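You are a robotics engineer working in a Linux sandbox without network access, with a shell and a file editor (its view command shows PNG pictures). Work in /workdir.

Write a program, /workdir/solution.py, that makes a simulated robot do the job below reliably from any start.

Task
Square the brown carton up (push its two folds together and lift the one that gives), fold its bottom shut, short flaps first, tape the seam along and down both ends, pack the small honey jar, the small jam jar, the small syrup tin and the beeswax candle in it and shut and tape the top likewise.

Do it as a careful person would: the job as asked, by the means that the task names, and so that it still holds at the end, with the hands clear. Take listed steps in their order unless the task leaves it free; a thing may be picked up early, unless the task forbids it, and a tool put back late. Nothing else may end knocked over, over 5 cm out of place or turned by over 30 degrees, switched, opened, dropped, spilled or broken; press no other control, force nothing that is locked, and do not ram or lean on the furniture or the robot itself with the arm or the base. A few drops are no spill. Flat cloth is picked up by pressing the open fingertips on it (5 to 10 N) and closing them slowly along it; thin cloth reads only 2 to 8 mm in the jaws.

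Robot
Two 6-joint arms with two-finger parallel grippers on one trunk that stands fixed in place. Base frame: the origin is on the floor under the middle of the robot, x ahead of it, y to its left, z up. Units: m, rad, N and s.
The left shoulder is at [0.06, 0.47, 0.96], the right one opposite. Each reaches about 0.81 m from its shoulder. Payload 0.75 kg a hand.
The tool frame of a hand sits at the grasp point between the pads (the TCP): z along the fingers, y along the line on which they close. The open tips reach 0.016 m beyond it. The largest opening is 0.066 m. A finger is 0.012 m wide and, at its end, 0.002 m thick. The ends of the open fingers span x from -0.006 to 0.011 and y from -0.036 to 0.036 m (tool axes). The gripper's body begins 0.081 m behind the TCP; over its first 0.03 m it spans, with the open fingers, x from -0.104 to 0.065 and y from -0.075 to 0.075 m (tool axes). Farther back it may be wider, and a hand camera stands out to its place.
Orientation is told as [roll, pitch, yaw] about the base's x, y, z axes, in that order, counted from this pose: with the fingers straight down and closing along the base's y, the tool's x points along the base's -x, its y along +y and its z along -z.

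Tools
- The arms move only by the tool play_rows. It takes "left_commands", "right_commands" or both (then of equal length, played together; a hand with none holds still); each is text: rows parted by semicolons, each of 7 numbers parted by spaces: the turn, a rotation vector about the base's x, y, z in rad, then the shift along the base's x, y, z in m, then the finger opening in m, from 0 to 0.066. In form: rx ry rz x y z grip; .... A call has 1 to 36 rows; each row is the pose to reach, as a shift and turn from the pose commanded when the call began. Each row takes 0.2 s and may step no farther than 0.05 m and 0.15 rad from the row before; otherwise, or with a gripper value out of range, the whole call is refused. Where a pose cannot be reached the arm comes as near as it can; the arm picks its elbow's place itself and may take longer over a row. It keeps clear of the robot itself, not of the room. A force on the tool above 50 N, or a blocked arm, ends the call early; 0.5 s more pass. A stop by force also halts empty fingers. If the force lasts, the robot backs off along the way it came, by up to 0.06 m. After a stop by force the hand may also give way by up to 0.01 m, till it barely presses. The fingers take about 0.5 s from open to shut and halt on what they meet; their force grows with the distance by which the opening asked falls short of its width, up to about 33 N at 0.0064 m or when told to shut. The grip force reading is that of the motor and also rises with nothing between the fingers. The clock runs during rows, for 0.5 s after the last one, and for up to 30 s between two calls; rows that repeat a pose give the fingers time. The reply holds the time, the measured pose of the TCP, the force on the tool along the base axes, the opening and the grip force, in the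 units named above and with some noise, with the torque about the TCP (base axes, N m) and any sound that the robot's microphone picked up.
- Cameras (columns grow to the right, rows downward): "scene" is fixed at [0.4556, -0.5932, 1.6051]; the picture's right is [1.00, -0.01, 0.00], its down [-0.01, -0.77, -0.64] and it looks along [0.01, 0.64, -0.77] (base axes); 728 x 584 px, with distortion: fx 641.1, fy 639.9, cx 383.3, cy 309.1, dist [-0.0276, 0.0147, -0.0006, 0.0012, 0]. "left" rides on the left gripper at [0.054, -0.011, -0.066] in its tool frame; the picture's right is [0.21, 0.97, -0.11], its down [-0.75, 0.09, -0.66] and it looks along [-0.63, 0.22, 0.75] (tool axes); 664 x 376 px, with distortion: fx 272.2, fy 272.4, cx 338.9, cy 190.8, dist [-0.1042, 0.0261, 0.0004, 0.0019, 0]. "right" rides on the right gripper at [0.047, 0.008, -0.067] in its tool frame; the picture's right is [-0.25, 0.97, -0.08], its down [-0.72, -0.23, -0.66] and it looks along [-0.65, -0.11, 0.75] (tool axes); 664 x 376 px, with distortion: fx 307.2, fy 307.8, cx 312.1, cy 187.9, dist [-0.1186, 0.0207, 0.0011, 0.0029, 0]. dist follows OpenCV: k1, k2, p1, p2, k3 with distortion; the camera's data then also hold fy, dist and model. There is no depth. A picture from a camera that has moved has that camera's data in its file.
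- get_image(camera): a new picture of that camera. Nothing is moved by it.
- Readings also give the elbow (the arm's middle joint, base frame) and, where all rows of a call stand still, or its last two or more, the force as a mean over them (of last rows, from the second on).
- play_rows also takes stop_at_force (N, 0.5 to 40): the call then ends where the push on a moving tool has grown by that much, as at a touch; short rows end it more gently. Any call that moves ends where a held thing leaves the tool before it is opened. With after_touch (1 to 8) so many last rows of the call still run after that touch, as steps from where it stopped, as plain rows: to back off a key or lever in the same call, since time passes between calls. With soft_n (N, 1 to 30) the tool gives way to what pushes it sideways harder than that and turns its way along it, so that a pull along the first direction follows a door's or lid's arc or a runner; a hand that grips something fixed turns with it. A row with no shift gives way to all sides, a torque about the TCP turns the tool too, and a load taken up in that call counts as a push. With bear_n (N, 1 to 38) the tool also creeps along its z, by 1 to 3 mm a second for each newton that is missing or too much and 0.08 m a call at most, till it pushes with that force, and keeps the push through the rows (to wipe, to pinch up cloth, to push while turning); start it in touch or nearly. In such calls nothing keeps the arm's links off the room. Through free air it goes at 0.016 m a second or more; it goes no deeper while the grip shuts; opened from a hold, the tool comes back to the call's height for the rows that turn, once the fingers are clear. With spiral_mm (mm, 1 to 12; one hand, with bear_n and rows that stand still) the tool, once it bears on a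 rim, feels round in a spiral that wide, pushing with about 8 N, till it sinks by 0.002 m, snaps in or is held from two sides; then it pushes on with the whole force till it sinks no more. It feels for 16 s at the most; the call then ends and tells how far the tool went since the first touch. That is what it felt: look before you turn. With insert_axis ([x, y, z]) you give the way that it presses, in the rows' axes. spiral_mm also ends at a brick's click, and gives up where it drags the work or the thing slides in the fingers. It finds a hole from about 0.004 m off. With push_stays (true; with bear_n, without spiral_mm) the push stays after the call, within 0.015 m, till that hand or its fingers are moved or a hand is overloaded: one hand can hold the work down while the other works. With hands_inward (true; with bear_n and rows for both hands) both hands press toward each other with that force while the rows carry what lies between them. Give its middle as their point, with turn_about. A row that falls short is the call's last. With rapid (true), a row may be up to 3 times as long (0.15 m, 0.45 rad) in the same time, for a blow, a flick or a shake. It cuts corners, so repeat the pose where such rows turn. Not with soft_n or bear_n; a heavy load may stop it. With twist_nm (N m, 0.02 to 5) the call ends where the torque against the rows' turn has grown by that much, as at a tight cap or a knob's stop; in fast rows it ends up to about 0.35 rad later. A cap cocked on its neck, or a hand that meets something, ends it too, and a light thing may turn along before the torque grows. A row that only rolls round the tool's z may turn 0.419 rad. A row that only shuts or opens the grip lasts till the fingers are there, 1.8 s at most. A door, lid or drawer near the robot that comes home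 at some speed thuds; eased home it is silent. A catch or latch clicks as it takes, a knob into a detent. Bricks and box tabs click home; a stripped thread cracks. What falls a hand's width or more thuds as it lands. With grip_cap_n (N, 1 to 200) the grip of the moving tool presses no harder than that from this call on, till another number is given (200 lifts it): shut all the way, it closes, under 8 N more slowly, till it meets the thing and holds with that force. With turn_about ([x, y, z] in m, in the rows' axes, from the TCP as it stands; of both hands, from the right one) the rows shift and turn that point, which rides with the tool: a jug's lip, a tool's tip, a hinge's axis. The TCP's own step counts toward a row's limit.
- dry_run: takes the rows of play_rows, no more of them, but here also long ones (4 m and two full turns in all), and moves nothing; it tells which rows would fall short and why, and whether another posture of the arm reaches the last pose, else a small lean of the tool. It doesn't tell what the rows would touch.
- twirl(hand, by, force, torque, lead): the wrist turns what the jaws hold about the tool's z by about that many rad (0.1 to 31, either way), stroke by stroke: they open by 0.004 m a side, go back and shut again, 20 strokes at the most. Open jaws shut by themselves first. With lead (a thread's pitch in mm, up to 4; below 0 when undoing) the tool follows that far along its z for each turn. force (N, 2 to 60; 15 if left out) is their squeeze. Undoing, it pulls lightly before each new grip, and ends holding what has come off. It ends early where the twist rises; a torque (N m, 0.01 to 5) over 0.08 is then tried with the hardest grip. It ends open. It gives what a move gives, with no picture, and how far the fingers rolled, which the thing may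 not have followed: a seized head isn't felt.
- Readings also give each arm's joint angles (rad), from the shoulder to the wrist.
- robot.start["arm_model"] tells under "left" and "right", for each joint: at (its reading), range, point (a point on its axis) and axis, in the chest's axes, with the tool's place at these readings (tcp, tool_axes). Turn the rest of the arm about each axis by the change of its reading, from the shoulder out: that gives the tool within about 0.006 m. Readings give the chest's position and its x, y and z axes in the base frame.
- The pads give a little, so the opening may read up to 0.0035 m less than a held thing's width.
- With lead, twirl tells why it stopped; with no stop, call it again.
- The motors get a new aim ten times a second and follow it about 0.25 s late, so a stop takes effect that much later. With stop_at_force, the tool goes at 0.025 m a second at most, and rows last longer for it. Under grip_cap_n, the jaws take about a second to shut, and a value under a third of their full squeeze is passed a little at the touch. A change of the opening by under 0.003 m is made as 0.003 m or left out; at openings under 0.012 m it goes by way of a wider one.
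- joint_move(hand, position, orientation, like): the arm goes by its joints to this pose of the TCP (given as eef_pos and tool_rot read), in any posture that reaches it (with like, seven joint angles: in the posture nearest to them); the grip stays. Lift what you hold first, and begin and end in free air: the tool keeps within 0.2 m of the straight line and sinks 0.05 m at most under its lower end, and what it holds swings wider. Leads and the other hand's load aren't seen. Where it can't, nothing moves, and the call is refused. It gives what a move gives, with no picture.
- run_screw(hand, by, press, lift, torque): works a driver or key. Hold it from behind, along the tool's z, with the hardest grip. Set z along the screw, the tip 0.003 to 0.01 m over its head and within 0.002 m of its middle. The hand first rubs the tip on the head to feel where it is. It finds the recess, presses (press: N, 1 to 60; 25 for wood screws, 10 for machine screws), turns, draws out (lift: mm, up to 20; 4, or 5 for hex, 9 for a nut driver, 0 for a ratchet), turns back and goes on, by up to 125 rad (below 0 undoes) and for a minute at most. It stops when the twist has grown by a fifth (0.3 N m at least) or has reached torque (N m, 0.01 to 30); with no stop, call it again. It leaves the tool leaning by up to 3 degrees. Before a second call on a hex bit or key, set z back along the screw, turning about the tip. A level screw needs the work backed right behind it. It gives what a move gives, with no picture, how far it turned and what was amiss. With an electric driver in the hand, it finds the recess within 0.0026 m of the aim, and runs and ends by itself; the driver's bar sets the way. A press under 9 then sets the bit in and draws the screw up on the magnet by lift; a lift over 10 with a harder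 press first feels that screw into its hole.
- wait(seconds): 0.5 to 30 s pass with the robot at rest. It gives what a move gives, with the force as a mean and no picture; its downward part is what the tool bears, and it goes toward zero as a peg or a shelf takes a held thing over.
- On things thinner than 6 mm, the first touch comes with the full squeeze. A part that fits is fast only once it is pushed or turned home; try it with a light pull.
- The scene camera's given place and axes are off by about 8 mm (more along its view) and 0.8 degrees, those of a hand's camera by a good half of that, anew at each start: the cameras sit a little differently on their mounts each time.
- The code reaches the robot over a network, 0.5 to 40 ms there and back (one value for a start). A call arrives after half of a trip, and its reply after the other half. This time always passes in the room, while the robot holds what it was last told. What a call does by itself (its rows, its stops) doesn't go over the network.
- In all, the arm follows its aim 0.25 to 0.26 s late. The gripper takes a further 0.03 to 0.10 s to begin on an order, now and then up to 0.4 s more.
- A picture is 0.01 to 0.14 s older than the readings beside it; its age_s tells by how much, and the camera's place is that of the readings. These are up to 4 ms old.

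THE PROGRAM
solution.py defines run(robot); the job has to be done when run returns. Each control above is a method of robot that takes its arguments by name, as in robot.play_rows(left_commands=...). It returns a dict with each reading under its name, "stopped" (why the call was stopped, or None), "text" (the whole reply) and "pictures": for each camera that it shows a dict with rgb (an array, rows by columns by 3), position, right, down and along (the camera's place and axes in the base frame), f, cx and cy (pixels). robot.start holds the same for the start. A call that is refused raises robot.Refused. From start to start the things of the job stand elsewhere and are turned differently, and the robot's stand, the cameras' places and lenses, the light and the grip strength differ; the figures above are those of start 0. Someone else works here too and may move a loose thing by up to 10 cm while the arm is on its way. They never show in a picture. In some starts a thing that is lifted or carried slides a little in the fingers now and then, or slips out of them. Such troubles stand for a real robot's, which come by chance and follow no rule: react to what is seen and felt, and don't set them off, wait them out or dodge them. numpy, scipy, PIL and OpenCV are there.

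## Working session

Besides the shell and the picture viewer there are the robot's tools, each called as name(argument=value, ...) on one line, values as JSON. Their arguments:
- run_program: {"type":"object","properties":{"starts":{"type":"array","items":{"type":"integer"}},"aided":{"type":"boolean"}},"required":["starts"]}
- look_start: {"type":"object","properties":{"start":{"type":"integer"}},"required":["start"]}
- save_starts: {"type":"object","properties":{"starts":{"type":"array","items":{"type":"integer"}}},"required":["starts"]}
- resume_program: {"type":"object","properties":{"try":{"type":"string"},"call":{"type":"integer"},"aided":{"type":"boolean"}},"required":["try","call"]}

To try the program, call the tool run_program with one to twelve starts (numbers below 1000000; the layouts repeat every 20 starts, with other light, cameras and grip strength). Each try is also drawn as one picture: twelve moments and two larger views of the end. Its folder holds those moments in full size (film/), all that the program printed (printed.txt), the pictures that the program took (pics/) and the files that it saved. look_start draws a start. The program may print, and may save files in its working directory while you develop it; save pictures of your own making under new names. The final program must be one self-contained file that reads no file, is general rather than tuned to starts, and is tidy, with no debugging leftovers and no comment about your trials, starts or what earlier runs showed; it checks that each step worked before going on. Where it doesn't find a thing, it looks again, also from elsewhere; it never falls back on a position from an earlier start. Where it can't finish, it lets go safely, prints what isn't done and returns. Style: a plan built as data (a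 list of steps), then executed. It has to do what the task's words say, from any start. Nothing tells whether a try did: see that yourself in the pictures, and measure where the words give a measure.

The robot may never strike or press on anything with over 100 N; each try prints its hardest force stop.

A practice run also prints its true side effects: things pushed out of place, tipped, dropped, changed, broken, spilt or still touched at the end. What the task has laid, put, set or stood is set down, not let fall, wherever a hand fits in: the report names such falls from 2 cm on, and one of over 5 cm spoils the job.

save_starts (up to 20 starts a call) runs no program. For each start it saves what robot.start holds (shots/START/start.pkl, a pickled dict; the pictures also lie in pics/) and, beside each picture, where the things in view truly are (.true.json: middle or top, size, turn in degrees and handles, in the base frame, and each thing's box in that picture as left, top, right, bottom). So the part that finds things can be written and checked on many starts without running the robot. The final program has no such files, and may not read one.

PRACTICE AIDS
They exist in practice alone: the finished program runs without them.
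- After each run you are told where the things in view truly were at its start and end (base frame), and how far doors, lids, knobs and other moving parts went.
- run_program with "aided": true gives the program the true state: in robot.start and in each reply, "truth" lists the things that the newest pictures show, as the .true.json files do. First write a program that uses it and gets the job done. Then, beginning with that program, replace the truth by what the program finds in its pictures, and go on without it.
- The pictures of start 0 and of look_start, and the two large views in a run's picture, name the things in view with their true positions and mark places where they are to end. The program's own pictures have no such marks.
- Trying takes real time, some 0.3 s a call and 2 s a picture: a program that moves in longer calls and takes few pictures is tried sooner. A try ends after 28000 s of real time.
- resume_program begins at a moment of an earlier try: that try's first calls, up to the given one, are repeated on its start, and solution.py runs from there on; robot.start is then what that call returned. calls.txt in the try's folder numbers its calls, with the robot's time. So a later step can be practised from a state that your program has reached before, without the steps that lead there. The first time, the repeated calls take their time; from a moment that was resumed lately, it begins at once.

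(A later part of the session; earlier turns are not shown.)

```bash
cd /workdir/dev; cat p7_job.py | head -420
```

```text
# ---------------------------------------------------------------- the job

# Where the carton is worked on: the azimuth of its seam and the y of its middle.
MIDWAY, ACROSS, ASLANT = (90, 0.0), (90, -0.04), (133, -0.07)
SHUT = (90, 90, 90, 90)
# For each try at the flat carton: the push on its folds, and how much higher than usual the left and the right hand meet them.
SQUEEZES = ((22, -0.001, 0), (26, -0.002, 0.002), (26, 0, -0.002), (30, -0.003, 0), (30, 0.001, 0.003))
# The posture in which the right wrist bends through to its other side, with the gun hanging nose down.
GUN_UP = vec(0.0, -0.05, 1.85, 0, 0.3, -0.5)
GUN_READY = GUN_UP * (1, 1, 1, 1, -1, 1)
# Places in the carton that the left short flap passes when it is folded in.
SLOTS = ((0.036, -0.07), (-0.036, -0.07), (0.036, 0.003), (-0.036, 0.003))


def path_of(arm, beats):
    return [point for beat in beats.values() for point in beat.get(arm, ())]


def apart(frame, other):
    """How far the carton's ends move from one frame to the other."""
    return max(norm(frame @ end - other @ end) for end in (Y * HALF_LENGTH, Y * -HALF_LENGTH))


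def standing(frame, shear=0.0, on_flaps=True, flaps=(0, 0, 0, 0)):
    carton = Carton(np.r_[frame.p, rad(heading(frame.R[:, 0]))])
    carton.shear[0], carton.on_flaps, carton.flaps = rad(shear), on_flaps, np.radians(flaps)
    return carton


class Job(Worker):

    def __init__(self, robot):
        super().__init__(robot)
        self.packed = {}

    def workplace(self, azimuth, y):
        """A frame on the table for the carton, its seam at this azimuth, as near to the robot as the table's edge allows."""
        for x in np.arange(0.41, 0.53, 0.005):
            frame = Pose((x, y, self.level), spin(Z, azimuth - 90))
            if self.table.distance(frame @ ring(0.095, -0.1)).max() < 0:
                break
        return frame

    def squaring(self, x, stop_turn=0, pry_turn=0, pry_tilt=32):
        """The moves that open the flat carton out; x is where along the folds the hands work."""
        left, right = self.arms
        frame = self.flat.frame @ Pose(X * x)

        def stop(y, z):
            return frame @ Pose((0, y, z), aim(-90 + stop_turn, 42, -90))

        def pry(y, z, angle=0):
            return frame @ Pose((0, y, z), aim(90 + pry_turn, np.interp(angle, (55, 116), (32, pry_tilt)), 90)) @ Pose(Y * OPEN / 2)

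        def lift(*stages):
            return [pry(-0.12 - radius * math.cos(rad(angle)), CARD + radius * math.sin(rad(angle)), angle) for angle, radius in stages]

        return {"ready": {left: [(stop(0.127, 0.03), 0.0)], right: [(pry(-0.296, 0.03), OPEN)]},
                "down": {left: [stop(0.127, 0.002)], right: [pry(-0.296, 0.0102)]},
                "touch": {left: [stop(0.122, 0.002)], right: [pry(-0.289, 0.0102)]},
                "crack": {left: [stop(0.122, 0.002)], right: lift((8, 0.169), (16, 0.169), (24, 0.169))},
                "lift": {left: [stop(0.123, 0.002)], right: lift((40, 0.169), (55, 0.169))},
                "erect": {left: [stop(0.125, 0.001)], right: lift((70, 0.16), (82, 0.159), (96, 0.158))},
                "give way": {left: [stop(0.155, 0.04), (stop(0.27, 0.12), OPEN)]},
                "overbend": {right: lift((106, 0.157), (116, 0.157), (125, 0.159), (131, 0.161), (131, 0.161), (131, 0.161),
                                         (122, 0.17), (109, 0.176), (96, 0.18), (88, 0.21))}}

    def crack_open(self, beats, force, *rises):
        """Pushes the folds together at the level of their creases and lifts the right one, if it gives."""
        left, right = self.arms

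        def squeeze(name, push):
            inward = unit(beats[name][right][-1] @ (Y * -OPEN / 2) - beats[name][left][-1].p)
            self.go({arm: [arm.pressing(pose, (inward * arm.side - Z * 0.18) * push) + Z * trims[arm] for pose in path + path[-1:]]
                     for arm, path in beats[name].items()}, step=0.007); self.say(name, F=self.flat.frame)
            return ((left.pose.p - right.pose @ (Y * -OPEN / 2)) @ self.flat.frame.R)[1:]

        trims = dict(zip(self.arms, rises))
        for name, push in [("down", 0)] * 2 + [("touch", 0)] * 2:
            squeeze(name, push)
            for arm, rise in zip(self.arms, rises):
                trims[arm] += 0.8 * (beats[name][arm][0].p[2] + rise - arm.pose.p[2])
        squeeze("touch", 4)
        span = norm(squeeze("touch", force))
        if abs(span - 0.411) > 0.01:
            raise Trouble("a hand has missed its fold")
        given = span - norm(squeeze("crack", force)); note("span %.4f given %.4f" % (span, given))
        if given < 0.003:
            squeeze("touch", 7)
            squeeze("down", 0)
            raise Trouble("the fold does not give")
        if given > 0.022 or abs(norm(squeeze("lift", 7) - (0.24, 0)) - 0.171) > 0.009:
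            raise Trouble("a hand has slipped off its fold")

    def square_up(self):
        left, right = self.arms
        x, *pry = self.easiest(right, lambda x, *pry: path_of(right, self.squaring(x, 0, *pry)),
                               variants((0, -0.025, 0.025), (0, 12, -12, 24, -24), (32, 45, 58)))
        stop = self.easiest(left, lambda *stop: path_of(left, self.squaring(x, *stop)), variants((0, 12, -12, 24, 36)))
        beats = self.squaring(x, *stop, *pry)
        self.make_room({arm: path_of(arm, beats) for arm in self.arms},
                       np.c_[self.flat.frame @ stroke((-0.12, 0.12, 0.02), (0.12, 0.12, 0.02), 16), [0.02] * 16])
        self.mark("parked")
        for arm, [(pose, opening)] in beats["ready"].items():
            self.travel(arm, pose, opening)
        self.crack_open(beats, *SQUEEZES[0])
        flat, self.flat.place = self.flat.frame, None
        for name, beat in list(beats.items())[5:]:
            self.go(beat, step=0.03 if name == "give way" else 0.014); self.say(name, F=flat)
        self.carton = standing(flat @ Pose(Y * -0.035), -24)
        self.carton.lying = True

    def working_room(self):
        """Balls that cover the table where the carton is worked on."""
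        spots = lattice(np.linspace(-0.07, 0.07, 4), np.linspace(-0.17, 0.17, 8), [0.04]).reshape(-1, 3)
        frames = [self.workplace(azimuth, y) for azimuth, y in stroke(MIDWAY, ASLANT, 3)]
        return np.vstack([np.c_[frame @ spots, np.full(len(spots), 0.045)] for frame in frames]
                         + [self.sweep(arm, path)[1] for arm, path in self.flipping(frames[0], frames[0]).items()])

    def make_room(self, paths, *more):
        """Sets aside what stands in the way of the hands' paths, of more balls or of later work."""
        wanted = np.vstack([self.sweep(arm, path)[1] for arm, path in paths.items()] + [self.working_room(), *more])
        for item in self.in_the_way(wanted):
            if item is not self.gun:
                self.set_aside(item, wanted)

    def inspect(self, *arms):
        """Looks at the carton, each hand toward its own end wall, and brings the model of it up to date."""
        target, views = self.carton.frame @ (Z * 0.015), []
        for arm in arms or self.arms:
            inward = heading(self.carton.frame.R[:, 1] * -arm.side)
            views += self.look_at(arm, target, 0.38, np.clip(heading(target - arm.shoulder), inward - 38, inward + 38), 45)
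        self.track(views + self.look("scene"))
        return views

    def work(self, paths, tag, step=0.012):
        self.go({arm: path + path[-1:] for arm, path in paths.items()}, step=step, turn=0.1); self.peek(tag)

    def pinch(self, arm, pose, opening, *then):
        self.travel(arm, backed(pose, 0.05), opening)
        self.go({arm: [pose, pose, *then] + [0.0] * 4}, step=0.015); self.say("pinch %.4f" % arm.width, [arm], F=self.carton.frame)
        if not arm.has_card:
            raise Trouble("the fingers missed the flap")

    def let_go(self, arm):
        self.go({arm: [0.03] * 3 + [backed(arm.goal, 0.05)]}, step=0.02)

    def stand_up(self):
        """Takes the lying carton by its upper bottom flap and tips it onto its top flaps; the hand keeps hold of it."""
        right, lying = self.right, self.carton
        self.inspect()
        foot = lying.hinge(2)[0] - Z * (2 * HALF_HEIGHT + FLAP)

        def tipping(tilt, y, azimuth):
            grip = Pose(lying.on_flap(0, 0, FLAP - 0.028, 0, -0.04) - foot, aim(90, tilt))
            start = Pose(lying.frame @ foot, table_frame(lying.place).R)
            end = self.workplace(azimuth, y) @ Pose(foot * (1, 1, 0) - lying.skew)
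            path = [start.blend(end, share) @ Pose(Z * lift, spin(Y, angle - 90)) @ grip for angle, share, lift in
                    ((20, 0, 0), (35, 0.2, 0.02), (50, 0.55, 0.02), (65, 0.9, 0.015), (75, 1.05, 0.008), (83, 1.03, 0.002), (90, 1, 0))]
            astride = Pose(lying.frame @ (grip.p + foot), path[0].R)
            return [backed(astride, 0.05), astride, *path, backed(path[-1], 0.05)]

        tilt, y, azimuth = self.easiest(right, tipping, variants((20, 10, 30, 0), (-0.04, -0.06, -0.09, -0.12), (100, 90)))
        _, astride, raised, *path, _ = tipping(tilt, y, azimuth)
        self.pinch(right, astride, OPEN, 0.016, 0.016, raised)
        self.carton = standing(self.workplace(azimuth, y) @ Pose(-lying.skew), deg(lying.shear[0]))
        self.work({right: path}, "tipped")

    def bending(self, arm, side, path, extra=0.0):
        """Aims that move the fingertips along the path over a flap with the push that its crease takes."""
        frame = self.carton.frame
        return [arm.pressing(pose, frame.R @ self.carton.resistance(side, frame.inv() @ pose.p, extra)) for pose in path]

    def against(self, arm, hold, side, path):
        """Aims that keep the pinching hand at its hold while the other one bends a flap along the path."""
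        frame = self.carton.frame
        return [arm.pressing(hold, frame.R @ self.carton.resistance(side, frame.inv() @ pose.p) * (-0.7, -0.7, 0)) for pose in path]

    def drag(self, target):
        """Draws the carton over the table to the target frame by a long flap; the fuller it is, the more it trails the hand."""
        carton, start = self.carton, self.carton.frame
        shares = np.linspace(0, 1 + 0.005 * len(self.packed) / apart(start, target), 6)
        for arm, side in itertools.product(sorted(self.arms, key=lambda arm: norm(arm.shoulder - start.p)), (2, 0)):
            def dragging(tilt, roll):
                path = [start.blend(target, share) @ carton.grip(side, deg(carton.flaps[side]), arm.side, tilt, roll) for share in (*shares, 1)]
                return [backed(path[0], 0.05), *path, backed(path[-1], 0.05)]

            others = [solid for number, solid in enumerate(carton.solids()) if number != 4 + side]
            choices = [choice for choice in variants((30, 40, 20, 50, 60), (0, 180)) if gap(hand_balls(dragging(*choice)[1], 0.03), others) > 0]
            with contextlib.suppress(Trouble):
                _, *path, _ = dragging(*self.easiest(arm, dragging, choices))
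                break
        else:
            raise Trouble("no hand can draw the carton to its workplace")
        self.pinch(arm, path[0], 0.03)
        carton.place = np.r_[target.p[:2], self.level, rad(heading(target.R[:, 0]))]
        self.work({arm: path}, "dragged", 0.01)
        self.let_go(arm)

    def bring(self, station, leeway):
        """Makes sure that the carton stands near enough to a workplace."""
        target = standing(self.workplace(*station), 0, self.carton.on_flaps).frame
        for _ in range(3):
            self.inspect()
            if apart(self.carton.frame, target) < leeway:
                return
            self.drag(target)
        raise Trouble("the carton does not stay at its workplace")

    def fold_first(self):
        """With the right hand holding the far flap, pushes the carton square and folds the left short flap so far in that it stays down."""
        left, right = self.arms
        if not right.has_card:
            self.bring(ACROSS, 0.06)

            def gripped(tilt):
                return [self.carton.frame @ self.carton.grip(0, deg(self.carton.flaps[0]), -1, tilt)]

            self.pinch(right, *gripped(*self.easiest(right, gripped, variants((20, 30, 40)))), 0.05)
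        self.inspect(left)
        clearance = 0.03 + HALF_WIDTH * abs(math.tan(self.carton.shear[0]))
        carton, hold = standing(table_frame(self.carton.place) @ Pose(self.carton.skew), 0, self.carton.on_flaps), right.goal

        def push(angle, off=0.003):
            reach, tilt, x = (np.interp(angle, (22, 75, 110, 145), values)
                              for values in ((0.066, 0.044, 0.044, 0.038), (52, 52, 48, 21), (0.034, 0.031, 0.013, 0.004)))
            return carton.frame @ Pose(carton.on_flap(1, angle, reach, off, -x), aim(-90, tilt))

        self.travel(left, push(0, clearance), OPEN)
        self.carton = carton
        self.work({left: [push(0)]}, "square")
        for angles, opening, extra in (((15, 30), OPEN, 0), ((45, 60, 75, 90), 0.056, 0), ((105, 120, 133, 145), 0.05, 0), ((145,), 0.05, 0.15)):
            path = [push(angle) for angle in angles]
            self.work({left: [(pose, opening) for pose in self.bending(left, 1, path, extra)], right: self.against(right, hold, 1, path)}, "first", 0.01)
        self.work({left: [push(120), push(90), push(80, 0.04)], right: [hold]}, "off", 0.02)
        carton.flaps[1] = rad(84)

    def fold_long(self):
        """The left hand turns the far flap over the short ones, which the right hand presses down by turns; then the near flap follows."""
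        left, right = self.arms
        if right.has_card:
            self.let_go(right)
        self.bring(ACROSS, 0.05); self.mark("across")
        carton = self.carton
        frame = carton.frame

        def gripped(tilt, *angles):
            return [frame @ carton.grip(0, angle, 1, tilt, 180) for angle in angles or (0, 25, 50, 74)]

        def short(side, angle, reach, x=0.013):
            return frame @ Pose(carton.on_flap(side, angle, reach, 0.003) + X * x, spin(X, 16) @ spin(-Y, 15) @ aim(-25, 0))

        def far(turn, tilt):
            return [frame @ Pose(carton.on_flap(0, angle, 0.045, off, -0.02), aim(turn, tilt)) for angle, off in ((72, 0.05), (72, 0.003), (90, 0.003))]

        def near(turn, tilt):
            return [frame @ Pose(carton.on_flap(2, angle, np.interp(angle, (45, 90), (0.068, 0.052)), 0.003), aim(turn, tilt))
                    for angle in range(-15, 91, 15)]

        tilt, = self.easiest(left, gripped, variants((62, 70, 55)))
        hold, = gripped(tilt, deg(carton.flaps[0]))
        self.pinch(left, hold, 0.04)
        first, *path = [short(3, angle, np.interp(angle, (30, 70), (0.056, 0.066)), 0.045) for angle in np.linspace(deg(carton.flaps[3]) - 30, 96, 7)]
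        self.travel(right, first, 0.0)
        path.append(short(3, 96, 0.06))
        self.work({right: self.bending(right, 3, path), left: self.against(left, hold, 3, path)}, "short held")
        self.work({left: gripped(tilt, 12, 24)}, "far 20")
        for side, angle in ((1, 40), (3, 52)):
            self.work({right: [short(4 - side, 55, 0.072), short(side, 55, 0.072), right.pressing(short(side, 92, 0.072), Z * -4)]}, "short held")
            self.work({left: gripped(tilt, angle - 7, angle)}, "far 40")
        self.go({right: [backed(short(3, 92, 0.072), 0.11)]})
        self.work({left: gripped(tilt, 60, 74)}, "far 75")
        carton.flaps[[0, 1, 3]] = np.radians([72, 88, 88])
        over, *flat = far(*self.easiest(right, far, variants((103, 90, 115), (38, 45, 30))))
        self.travel(right, over)
        self.work({right: [flat[0], right.pressing(flat[0], Z * -5)]}, "taken")
        self.work({left: [(*gripped(tilt, 70), 0.012)] * 2 + [backed(*gripped(tilt, 70), 0.06)]}, "left out", 0.015)
        self.work({right: [right.pressing(flat[1], Z * -22)]}, "far 90")
        carton.flaps[[0, 1, 3]] = rad(90)
        first, *path = near(*self.easiest(left, near, variants((-40, -25, -55), (36, 28, 20))))
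        self.travel(left, first, 0.0)
        self.work({left: self.bending(left, 2, path[:3])}, "near 30")
        self.work({left: self.bending(left, 2, path[3:]) + [left.pressing(path[-1], Z * -9)]}, "near 90")
        self.go({left: [path[-1] + Z * 0.085], right: [flat[1], flat[1] + Z * 0.085]}, step=0.015)
        carton.flaps[:] = np.radians([50, 87, 50, 87]); self.peek("folded")

    # ------------------------------------------------------------ taping

    def take_gun(self):
        right = self.right

        def grasp():
            ways = [way[1:] for way in self.grasps(self.gun) if way[1] is right]
            if not ways:
                raise Trouble("the right hand cannot get at the tape gun")
            return *ways[0], self.gun.frame

        _, grip, _, home = self.pick(self.gun, grasp)
        home = home @ grip @ self.held[right][1]
        self.go({right: [self.hoisted(home)]}, step=0.01)
        self.travel(right, right.place(GUN_UP))
        self.swing(right, right.place(GUN_READY), GUN_READY)
        return home

    def return_gun(self, home):
        right = self.right
        self.travel(right, right.place(GUN_READY))
        self.swing(right, right.place(GUN_UP), GUN_UP)
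        self.travel(right, self.hoisted(home))
        self.put(right, home)

    def hoisted(self, home):
        """The hand's pose so high over the gun's place that its nose is free however it sags; from now on the arm allows for that."""
        right, held = self.right, self.held[self.right][1]
        right.bulk = np.vstack([carried(self.gun.balls, held @ self.gun.sagged(angle)) for angle in (0, 22, 45)])
        return home @ held.inv() + (Z * 0.17 + (right.shoulder - home.p) * (0.06, 0.06, 0))

    def straighten_gun(self, top):
        """The heavy gun sags in the jaws when it is lifted; now that it hangs, a left fingertip pushes it back by its side plate."""
        left, right = self.arms
        self.travel(right, self.gun_at(top, 0.03, 0.09, 20))
        held = self.held[right][1]

        def nudge(turn, tilt):
            return [Pose(right.pose @ held @ self.gun.sagged(angle) @ self.gun.plate, top.R @ aim(turn, tilt)) for angle in (55, 40, 25, 10, 0)]

        first, *path = nudge(*self.easiest(left, nudge, variants((-130, -120), (75, 85, 65))))
        self.travel(left, first, 0.0); self.gunsay("sagged", top)
        self.work({left: path}, "nudged", 0.01)
        self.settle({left: path[-1]}); self.gunsay("straight", top); self.peek("settled")
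        self.go({left: [backed(path[-2], 0.06)]})
        right.bulk = carried(self.gun.balls, held)

    def gun_at(self, top, y, z, lean):
        """The hand's pose that has the roller's axis at (y, z) over the seam, the handle leading by the lean."""
        nose_down = spin(-X, lean) @ np.column_stack([-Z, -Y, -X])
        return top @ Pose((0, y, z), nose_down) @ Pose(-self.gun.roller) @ self.held[self.right][1].inv()

    def roll(self, top, stations, push=np.zeros(3)):
        """Takes the roller through the stations (y, z, lean) with a push; tells whether tape was heard to come off the roll."""
        roller = self.held[self.right][1] @ self.gun.roller
        path = [self.right.pressing(self.gun_at(top, *station), top.R @ push, roller) for station in stations]
        self.heard = ""
        self.go({self.right: path + path[-1:]}, step=0.008, turn=0.07); self.gunsay("roll", top)
        return "rip" in self.heard

    def stick(self, top, station, inward):
        """Presses the roller on a wall just hard enough for the tape to take, since the gun gives way in the jaws; returns that push."""
        for force in (4.5, 6.5, 8.5):
            if self.roll(top, [station], inward * force):
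                break
        return inward * force

    def lay_tape(self):
        """Lays one strip up the right end wall, along the seam and down the left end wall, and tears it off."""
        left, right = self.arms
        self.inspect(left)
        top, end = self.carton.frame @ Pose(Z * (HALF_HEIGHT + CARD / 2)), HALF_LENGTH + 0.014

        def astride(turn, tilt):
            return [top @ Pose((0, 0.02, z), aim(-90 + turn, tilt)) for z in (0.075, 0.02, 0.002)]

        def behind(tilt):
            return [top @ Pose((x, y, z), aim(-130, tilt)) for x, y, z in ((0.15, 0.06, 0.05), (0.035, -0.02, 0.03), (0.03, -0.02, 0.002))]

        self.straighten_gun(top)
        self.travel(right, self.gun_at(top, -end - 0.04, -0.03, -50))
        over, lower, hold = astride(*self.easiest(left, astride, variants((0, -12), (45, 38, 30))))
        self.travel(left, over, OPEN)
        self.work({left: [lower, (hold, 0.04), left.pressing(hold, Z * -22)]}, "held")
        self.carton.flaps[:] = rad(90); self.mark("start")
        self.roll(top, [(-end, -0.016, -50), (-end, 0, -50)], self.stick(top, (-end, -0.032, -50), Y))
        self.roll(top, [(-end - 0.008, 0.012, -45), (-end + 0.005, 0.036, -20), (-0.112, 0.034, 0)])
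        self.roll(top, [(-0.112, 0.012, 0)], Z * -8)
        slid = (top.inv() @ right.pose @ self.held[right][1] @ self.gun.roller)[2] - 0.012
        self.held[right] = self.gun, self.held[right][1] @ Pose(X * slid), self.held[right][2]
        self.roll(top, stroke((-0.112, 0.012, 0), (-0.04, 0.012, 0), 3), Z * -8)
        aside, lower, hold_again = behind(*self.easiest(left, behind, variants((45, 52, 38, 60))))
        self.go({left: [hold, over, (aside, 0.0)]}, step=0.02)
        self.roll(top, stroke((-0.04, 0.012, 0), (0.12, 0.012, 28), 7), Z * -8)
        self.roll(top, [(0.124, 0.034, 35), (end, 0.036, 60), (end + 0.015, 0.01, 65), (end + 0.012, -0.006, 65)])
        self.work({left: [lower, hold_again, left.pressing(hold_again, Z * -22)]}, "again", step=0.02)
        self.roll(top, [(end, -0.027, 65), (end, -0.048, 65)], self.stick(top, (end, -0.006, 65), -Y))
        self.roll(top, [(0.16, -0.048, 60), (0.17, -0.04, 30), (0.17, 0.07, 30)])
        self.go({left: [hold_again, lower, aside]}, step=0.02)

    def tape(self):
        if self.right not in self.held:
            self.bring(ASLANT, 0.025); self.mark("aslant")
            self.travel(self.left, mirrored(self.left, *REST))
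            self.home = self.take_gun(); self.mark("gun")
        self.lay_tape(); self.mark("laid")
        self.return_gun(self.home)
        self.inspect()

    # ------------------------------------------------------------ turning over and packing

    def flipping(self, start, end):
        """The paths on which the level fingers clamp the end walls, lift the carton and roll it half a turn."""
        stages = [(start, 0.109, 0, 0.03), (start, 0.109, 0, 0), *((start.blend(end, turn / 180), 0.195, turn, 0) for turn in range(0, 181, 15)),
                  (end, 0.082, 180, 0), (end, 0.092, 180, 0.025)]
        return {arm: [foot @ Pose((0, arm.side * (HALF_LENGTH + 0.002 + off), height),
                                  aim(-90 * arm.side, 90 if turn < 180 else 86, 180 + arm.side * (turn - 25)))
                      for foot, height, turn, off in stages] for arm in self.arms}

    def carry(self, paths, opening, force, carton):
        """Clamps the carton between both hands at the paths' second poses and lets go of it at their last but one."""
        self.make_room(paths)
        for arm, path in paths.items():
            self.travel(arm, path[0], opening)
        self.settle({arm: path[0] for arm, path in paths.items()}, 0.003, 1)
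        inward = [unit(b.p - a.p) for a, b in zip(paths[self.left], paths[self.right])][1:]
        self.work({arm: [path[1], arm.pressing(path[1], inward[0] * arm.side * force)] for arm, path in paths.items()}, "clamped")
        self.carton = carton
        self.work({arm: [arm.pressing(pose, way * arm.side * force) for pose, way in zip(path[1:-1], inward)] for arm, path in paths.items()}, "carried")
        self.go({arm: path[-2:] for arm, path in paths.items()}, step=0.01)

    def turn_over(self):
```

```bash
cd /workdir/dev; sed -n 420,480p p7_job.py; cat p6_work.py
```

```text
    def turn_over(self):
        """Swivels the carton between the hands till both can clamp it, and rolls it onto its taped bottom."""
        if heading(self.carton.frame.R[:, 1]) > 100:
            start, paths = self.carton.frame, {}
            for arm in self.arms:
                def swivelling(tilt, lean):
                    hand = spin(-Y, lean) @ aim(-90 * arm.side, tilt)
                    return [start.blend(Pose(start.p), share) @ Pose((0, arm.side * (HALF_LENGTH + out), 0.018), hand)
                            for share, out in ((0, 0.03), *((i / 4, 0.006) for i in range(5)), (1, 0.03))]

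                paths[arm] = swivelling(*self.easiest(arm, swivelling, variants((52, 42, 32), (0, 15, -15, 30))))
            self.carry(paths, OPEN, 0, standing(Pose(self.carton.place[:3]), flaps=SHUT))
            self.inspect(); self.mark("across")
        end = self.workplace(*MIDWAY)
        self.carry(self.flipping(table_frame(self.carton.place), end), 0.05, 10, standing(end, 0, False))

    def packing(self, item, slots):
        """A grasp of the item, and a frame in one of the slots at which that hand can set it down."""
        floor = self.carton.frame @ Pose(Z * (1.5 * CARD - HALF_HEIGHT))
        walls = self.carton.solids()
        others = [part.solid(floor @ place) for other, place in self.packed.items() for part in other.parts]
        kinds = {(arm, *grip.R[2].round(2), width): (cost, arm, grip, width) for cost, arm, grip, width in self.grasps(item)[::-1]}
        options = []
        for (cost, arm, grip, width), slot, azimuth in itertools.product(kinds.values(), slots, range(0, 360, 15)):
            place = Pose((*slot, 0), spin(Z, azimuth - heading(grip.R[:, 2])))
            pose = floor @ place @ grip
            slack = min(ease(arm, pose + Z * rise) for rise in (0, 0.1, 0.21))
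            if slack > 0.04 and gap(carried(item.balls, floor @ place), others) > 0:
                balls = np.vstack([hand_balls(pose + Z * rise, width + 0.008) for rise in np.arange(0, 0.1, 0.015)])
                room = min(gap(balls, walls), gap(balls, others) + 0.005)
                options.append((cost + max(0, 0.3 - slack) + 200 * max(0, 0.012 - room), room, arm, grip, width, floor, place))
        best = min(options, key=lambda option: option[0], default=[math.inf])
        if best[0] > 4:
            raise Trouble(f"no hand gets the {item.name} into the carton")
        note("easiest", "packing %.1f" % best[0], "%.3f" % best[1], best[2].name, ints(best[6].p * 1000))
        return best[2:]

    def pack(self, number):
        item = self.items[int(number)]
        self.bring((90, math.copysign(self.workplace(*ACROSS).p[0] - 0.36, item.place[1])), 0.025)
        slots = SLOTS[:2] if len(self.packed) < 2 else SLOTS
        try:
            self.packing(item, slots)
        except Trouble:
            self.set_aside(item, self.working_room())
        arm, _, _, floor, place = self.pick(item, lambda: self.packing(item, slots))
        pose = floor @ place @ self.held[arm][1].inv()
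        self.travel(self.other(arm), mirrored(self.other(arm), *REST))
        self.travel(arm, pose + Z * 0.21)
        self.go({arm: [pose + Z * 0.09] * 2}, step=0.02)
        self.settle({arm: pose + Z * 0.09}, 0.002, 2)
        self.put(arm, floor @ place)
        self.packed[item], item.place = place, None
        self.go({arm: [pose + Z * 0.18]})


# ---------------------------------------------------------------- the worker

# Places from which the left hand looks (x, y, z, azimuth, tilt, roll); the right hand's are their mirror images.
HIGH_LOOKS = ((0.26, 0.33, 1.03, 0, 0, 0), (0.40, 0.30, 1.03, 0, 0, 0), (0.53, 0.32, 1.04, 0, 5, 0), (0.54, 0.50, 1.04, 0, 10, 0),
              (0.42, 0.56, 1.03, 0, 0, 0), (0.30, 0.44, 1.03, 20, 10, 0), (0.25, 0.57, 1.05, 20, 0, 0))
LOW_LOOKS = ((0.27, 0.07, 0.95, 10, 45, 135), (0.40, 0.18, 0.94, -50, 30, 90), (0.53, 0.15, 0.94, -90, 30, 90),
             (0.47, 0.19, 0.93, -130, 60, -90), (0.33, 0.17, 0.93, -90, 60, -90), (0.41, 0.07, 0.93, -90, 45, -135),
             (0.39, -0.02, 0.94, -30, 15, -90))
REST = (0.28, 0.44, 1.03, 0, 0, 0)


def mirrored(arm, x, y, z, azimuth, tilt, roll):
    return Pose((x, y * arm.side, z), aim(azimuth * arm.side, tilt, roll * arm.side))


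def backed(pose, distance):
    return pose + pose.R[:, 2] * -distance


def variants(*options):
    """All combinations of the options, those that stray least from each one's first value coming first."""
    picks = sorted(itertools.product(*(range(len(values)) for values in options)), key=norm)
    return [tuple(values[i] for values, i in zip(options, pick)) for pick in picks]


def opening_for(width):
    return min(width + 0.022, OPEN)


class Worker(Body):
    """The robot together with what it knows of the table."""

    def __init__(self, robot):
        super().__init__(robot)
        self.cameras = {arm: Camera(arm.name, arm) for arm in self.arms}
        self.cameras["scene"] = Camera("scene")
        self.items, self.gun, self.leaflet = make_things()
        self.flat = Thing("flat carton", [], [Part((0.274, 0.41), 0, 0.013, 0, -0.085)])
        self.carton = None
        self.table = Solid(Pose((0.6, 0, TABLE_GUESS - 0.4)), (0.4, 0.8, 0.4))
        self.level, self.spots = TABLE_GUESS, None
        self.held = {}

    def other(self, arm):
        return self.right if arm is self.left else self.left

    def look(self, *eyes):
        cameras = [self.cameras[eye] for eye in eyes if eye in self.cameras]
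        return [View(camera, self.robot.get_image(camera=camera.name)["pictures"][camera.name]) for camera in cameras]

    def obstacles(self, *but):
        things = (*self.items, self.gun, self.leaflet, self.flat, self.carton)
        return ([STAND] + [self.table] * (self.table not in but)
                + [solid for thing in things if thing and thing.place is not None and thing not in but for solid in thing.solids()])

    def go(self, paths, **options):
        """Moves along paths that nothing should stop."""
        if not self.move(paths, **options):
            raise Trouble(f"the move was stopped ({self.reply['stopped']})")

    def way_to(self, arm, pose, opening):
        other = self.other(arm)
        solids = self.obstacles() + [Balls(arm_balls(other, other.q, other.width))]
        return route(arm, arm.joints(pose, arm.q_sent), arm.width if arm in self.held else opening, solids)

    def travel(self, arm, pose, opening=None):
        """Brings one hand to the pose through free air."""
        opening = arm.grip if opening is None else opening
        way = self.way_to(arm, pose, opening)
        if way is None:
            raise Trouble(f"the {arm.name} hand finds no free way")
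        path = [opening] * 2 * (opening < arm.grip) + [(arm.place(q), opening) for q in way]
        pace = 0.55 if arm in self.held else 1
        self.go({arm: path + path[-1:]}, by_joints=True, step=0.045 * pace, turn=0.14 * pace)
        if arm.adrift:
            self.swing(arm, pose, arm.q_sent)

    def look_at(self, arm, target, distance, azimuth, pitch):
        """Brings the hand's camera to see the target between the open fingertips, and takes a picture."""
        solids = self.obstacles()
        for steeper, more in itertools.product((0, 10, 20, 30), (0, 15, -15, 30, -30)):
            turned = aim(azimuth + more * arm.side, 62 - pitch - steeper)
            pose = Pose(target, turned) @ Pose(vec(0.47, 0, -0.88) * (distance - 0.095))
            if ease(arm, pose) > 0.05 and gap(arm_balls(arm, arm.joints(pose), OPEN), solids) > 0.02 and self.way_to(arm, pose, OPEN):
                self.travel(arm, pose, OPEN); note('easiest', 'look', steeper, more)
                break
        else: note('easiest', 'look', 'none')
        return self.look(arm)

    def survey(self):
        """Looks the table over, calibrates arms and cameras on the flat carton and finds everything."""
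        for arm in self.arms:
            self.swing(arm, mirrored(arm, *HIGH_LOOKS[0]))
        views = []
        for number, place in enumerate(HIGH_LOOKS):
            self.go({arm: [(mirrored(arm, *place), OPEN)] * 2 for arm in self.arms}, by_joints=True, step=0.045, turn=0.14)
            views += self.look(*self.arms, *["scene"] * (number % 3 == 0))
        votes = Votes(views, self.level)
        locate(self.leaflet, votes, votes.grid[..., 0] > 0.5)
        for arm in self.arms:
            for place in (*LOW_LOOKS, REST):
                pose = mirrored(arm, *place)
                if gap(hand_balls(pose, OPEN), self.obstacles()) > 0.04:
                    self.travel(arm, pose)
                    views += self.look(arm)
        for camera in self.cameras.values():
            learn_cast(camera, [view for view in views if view.camera is camera])
        score, place = rough_flat(views)
        if score < 0.15:
            raise Trouble("the flat carton is not to be seen")
        edges, misses = calibrate(views, place)
        if len(misses) < 600 or np.median(np.abs(misses)) > 0.4:
            raise Trouble("the pictures disagree about the flat carton")
        if max(len(points) for view, (points, _, _) in zip(views, edges) if not view.camera.arm) < 55:
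            del self.cameras["scene"]
            views = [view for view in views if view.camera.arm]
        self.flat.place, self.level = place, place[2]
        votes = Votes(views, self.level)
        self.table, self.spots = find_table(votes, self.flat.frame)
        self.leaflet.place = None
        self.find([self.leaflet], votes)
        self.find([self.gun], votes)
        self.find(self.items, votes)
        self.views = views

    def find(self, things, votes):
        """Places the things so that together they fit the pictures best; tells whether all are to be seen."""
        free = (votes.clear_of(self.obstacles(self.table, self.flat, *things), 0.015)
                & (self.table.distance(votes.grid - Z * 0.1) < 0))

        def share_out(order):
            allowed, total, shares = free, 0, {}
            for thing in order:
                shares[thing] = allowed
                score, place = votes.search(thing, allowed)
                allowed = allowed & (np.linalg.norm(votes.grid - place[:3], axis=-1) > 0.038)
                total += score
            return total, shares

        _, shares = max(map(share_out, itertools.permutations(things)), key=lambda result: result[0])
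        return all([locate(thing, votes, allowed) for thing, allowed in shares.items()])

    def find_again(self, thing, views, radius):
        """Looks for the thing round where it was last known."""
        reach = radius + max(np.abs(points[:, :2]).max() for _, _, points in thing.probes)
        return self.find([thing], Votes(views, self.level, thing.place[:2] - reach, thing.place[:2] + reach))

    # ------------------------------------------------------------ planning moves

    def sweep(self, arm, path, near=RELAXED):
        """How much slack the joints keep along the path, and the balls that the arm sweeps."""
        pose, q, opening, slack, balls = None, None, arm.grip, 1.0, []
        for point in path:
            end, opening = point if isinstance(point, tuple) else (point, opening) if isinstance(point, Pose) else (pose, point)
            count = 1 + int(pose is not None and max(norm(end.p - pose.p) / 0.025, norm(logr(end.R @ pose.R.T)) / 0.2))
            for share in np.arange(1, count + 1) / count:
                between = pose.blend(end, share) if pose else end
                last, q = q, arm.joints(between, near)
                slack = min(slack, ease(arm, between, near), 1 - np.abs(q - last).max() if pose else 1)
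                balls.append(arm_balls(arm, q, opening))
            if slack < 0:
                break
            pose = end
        return slack, np.vstack(balls)

    def easiest(self, arm, make, choices, solids=(), near=RELAXED):
        """Of the choices, the one for which the arm follows make(*choice) best; of equally good ones, the first."""
        def cost(choice):
            slack, balls = self.sweep(arm, make(*choice), near)
            nearest = gap(balls[balls[:, 3] > 0.017], solids)
            if slack < 0.02 or nearest < -0.004:
                return math.inf
            return self.toll(balls) + 8 * max(0, 0.2 - slack) + 100 * max(0, 0.01 - nearest)

        total, choice = min(((cost(choice) + number / len(choices) / 2, choice) for number, choice in enumerate(choices)), default=(math.inf, None))
        if total == math.inf:
            raise Trouble(f"the {arm.name} hand finds no way to do it")
        note("easiest", make.__name__, choice, "%.1f" % total)
        return choice

    def in_the_way(self, balls, margin=0.008):
        return [thing for thing in (*self.loose, self.gun) if thing.place is not None and gap(balls, thing.solids()) < margin]

    @property
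    def loose(self):
        return self.items

    def toll(self, balls):
        """What it costs to have these balls swept: things to move first, and nearness to what stays."""
        nearest = gap(balls, [STAND] + self.leaflet.solids())
        if nearest < 0.003:
            return math.inf
        return max(0, 0.02 - nearest) * 100 + sum(3 if thing is self.gun else 0.1 for thing in self.in_the_way(balls))

    # ------------------------------------------------------------ picking and placing

    def stance_cost(self, arm, pose, opening, solids):
        """How awkward it is to bring the hand to this pose along its fingers."""
        slack = min(ease(arm, pose), ease(arm, backed(pose, 0.08)))
        if slack < 0.05:
            return math.inf
        balls = np.vstack([arm_balls(arm, arm.joints(backed(pose, back)), opening) for back in (0, 0.02, 0.05)])
        nearest = gap(balls, solids)
        return math.inf if nearest < -0.002 else max(0, 0.012 - nearest) * 80 + max(0, 0.4 - slack)

    def grasps(self, thing):
        """The ways to take the thing where it stands, the best first: (cost, arm, grip, width)."""
        solids = self.obstacles(thing, self.table)
        ways = [(cost + self.stance_cost(arm, thing.frame @ grip, opening_for(width), solids), arm, grip, width)
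                for arm in self.arms for grip, width, cost in thing.grips()]
        return sorted((way for way in ways if way[0] < math.inf), key=lambda way: way[0])

    def pick(self, thing, choose):
        """Takes the thing in the way that choose() gives as (arm, grip, width, ...), having looked at it once more."""
        for _ in range(6):
            choice = choose()
            arm, grip, width = choice[:3]
            opening, expected = opening_for(width), thing.frame @ grip
            self.travel(arm, expected @ thing.vantage, opening)
            if not self.find_again(thing, self.look(arm, "scene"), 0.01):
                self.seek(thing, arm)
                continue
            grip = min((grip for grip, _, _ in thing.grips()), key=lambda grip: norm((thing.frame @ grip).R - expected.R))
            pose = thing.frame @ grip
            if self.stance_cost(arm, pose, opening, self.obstacles(thing, self.table)) == math.inf:
                continue
            self.go({arm: [backed(pose, 0.05)] * 2})
            self.settle({arm: backed(pose, 0.05)}, 0.003, 1)
            self.go({arm: [backed(arm.goal, -0.05)] * 2 + [0.0] * 4}, step=0.015)
            if abs(arm.width - width + 0.001) < 0.007:
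                break
            self.go({arm: [opening] * 3 + [backed(pose, 0.08)]}, step=0.015)
        else:
            raise Trouble(f"the fingers do not get hold of the {thing.name}")
        hand = thing.frame.inv() @ arm.pose
        askew = 0 if thing.is_round else (heading(hand.R[:, 1]) + 45) % 90 - 45
        closing = hand.R[:, 1]
        held = Pose(hand.p + closing * (closing @ (grip.p - hand.p)), spin(Z, -askew) @ hand.R).inv()
        self.held[arm], thing.place = (thing, held, width), None
        arm.bulk, arm.load = carried(thing.balls, held), (thing.weight, TIP @ held @ thing.balls[:, :3].mean(axis=0))
        self.go({arm: [arm.goal + Z * 0.02]}, step=0.01)
        return choice

    def put(self, arm, frame):
        """Lowers the held thing from above the frame till it stands, and lets go of it."""
        thing, held, width = self.held[arm]
        above = frame @ held.inv() + Z * 0.018
        self.go({arm: [above] * 2}, step=0.012)
        self.settle({arm: above}, 0.003, 1)
        self.go({arm: [arm.pressing(arm.goal + Z * -0.018, Z * -(thing.weight + 2))] * 2}, step=0.005)
        standing = arm.pose @ held; note("put", thing.name, ints((standing.p - frame.p) * 1000))
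        if standing.p[2] > frame.p[2] + 0.025:
            raise Trouble(f"something is under the {thing.name}")
        thing.place = np.r_[standing.p[:2], frame.p[2], rad(heading(standing.R[:, 0]))]
        self.empty(arm)
        self.go({arm: [(arm.pose, min(width + 0.01, OPEN))] * 3 + [arm.pose + Z * 0.05]}, step=0.012)

    def empty(self, arm):
        del self.held[arm]
        arm.bulk, arm.load = arm.bulk[:0], (0.0, np.zeros(3))

    def seek(self, thing, arm):
        """Looks for a thing that has left its place, from more and more places."""
        views = self.look("scene")
        for count, place in enumerate(sorted(HIGH_LOOKS, key=lambda place: norm(mirrored(arm, *place).p - thing.place[:3]))):
            self.travel(arm, mirrored(arm, *place), OPEN)
            views += self.look(arm)
            if count and self.find_again(thing, views, 0.06 + 0.04 * count):
                return
        raise Trouble(f"the {thing.name} is not to be seen")

    def parking(self, thing, wanted):
        """A grasp, and a frame on the table that leaves the wanted balls free."""
        solids = self.obstacles(thing, self.table)
        grasps = self.grasps(thing)[:8]
        turns = (0, 15, -15, 30, -30, 45, -45) if thing is self.gun else (0, 30, -30, 60, -60, 90, -90)
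        options = []
        for turn in turns:
            R = spin(Z, turn) @ thing.frame.R
            points = self.spots[:, None] + thing.balls[:, :3] @ R.T
            room, spare = (np.min([solid.distance(points.reshape(-1, 3)).reshape(points.shape[:2]) - thing.balls[:, 3] for solid in group], axis=(0, 2))
                           for group in (solids, [Balls(wanted[wanted[:, 2] - wanted[:, 3] < self.level + 0.1])]))
            way = np.linalg.norm(self.spots - thing.place[:3], axis=1)
            costs = way + abs(turn) / 1000 + 5 * (0.04 - room).clip(0) + 3 * (0.04 - spare).clip(0)
            options += [(costs[i], Pose(self.spots[i], R)) for i in np.flatnonzero((room > 0.015) & (spare > 0.022))]
        for _, frame in sorted(options, key=lambda option: option[0]):
            for _, arm, grip, width in grasps:
                pose = frame @ grip
                if norm((pose.p - arm.shoulder)[:2]) < 0.62 and self.stance_cost(arm, pose, opening_for(width), solids) < 0.3:
                    return arm, grip, width, frame
        raise Trouble(f"there is no room to set the {thing.name} aside")

    def set_aside(self, thing, wanted):
        arm, _, _, frame = self.pick(thing, lambda: self.parking(thing, wanted))
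        self.travel(arm, frame @ self.held[arm][1].inv() + Z * 0.025)
        self.put(arm, frame)
```

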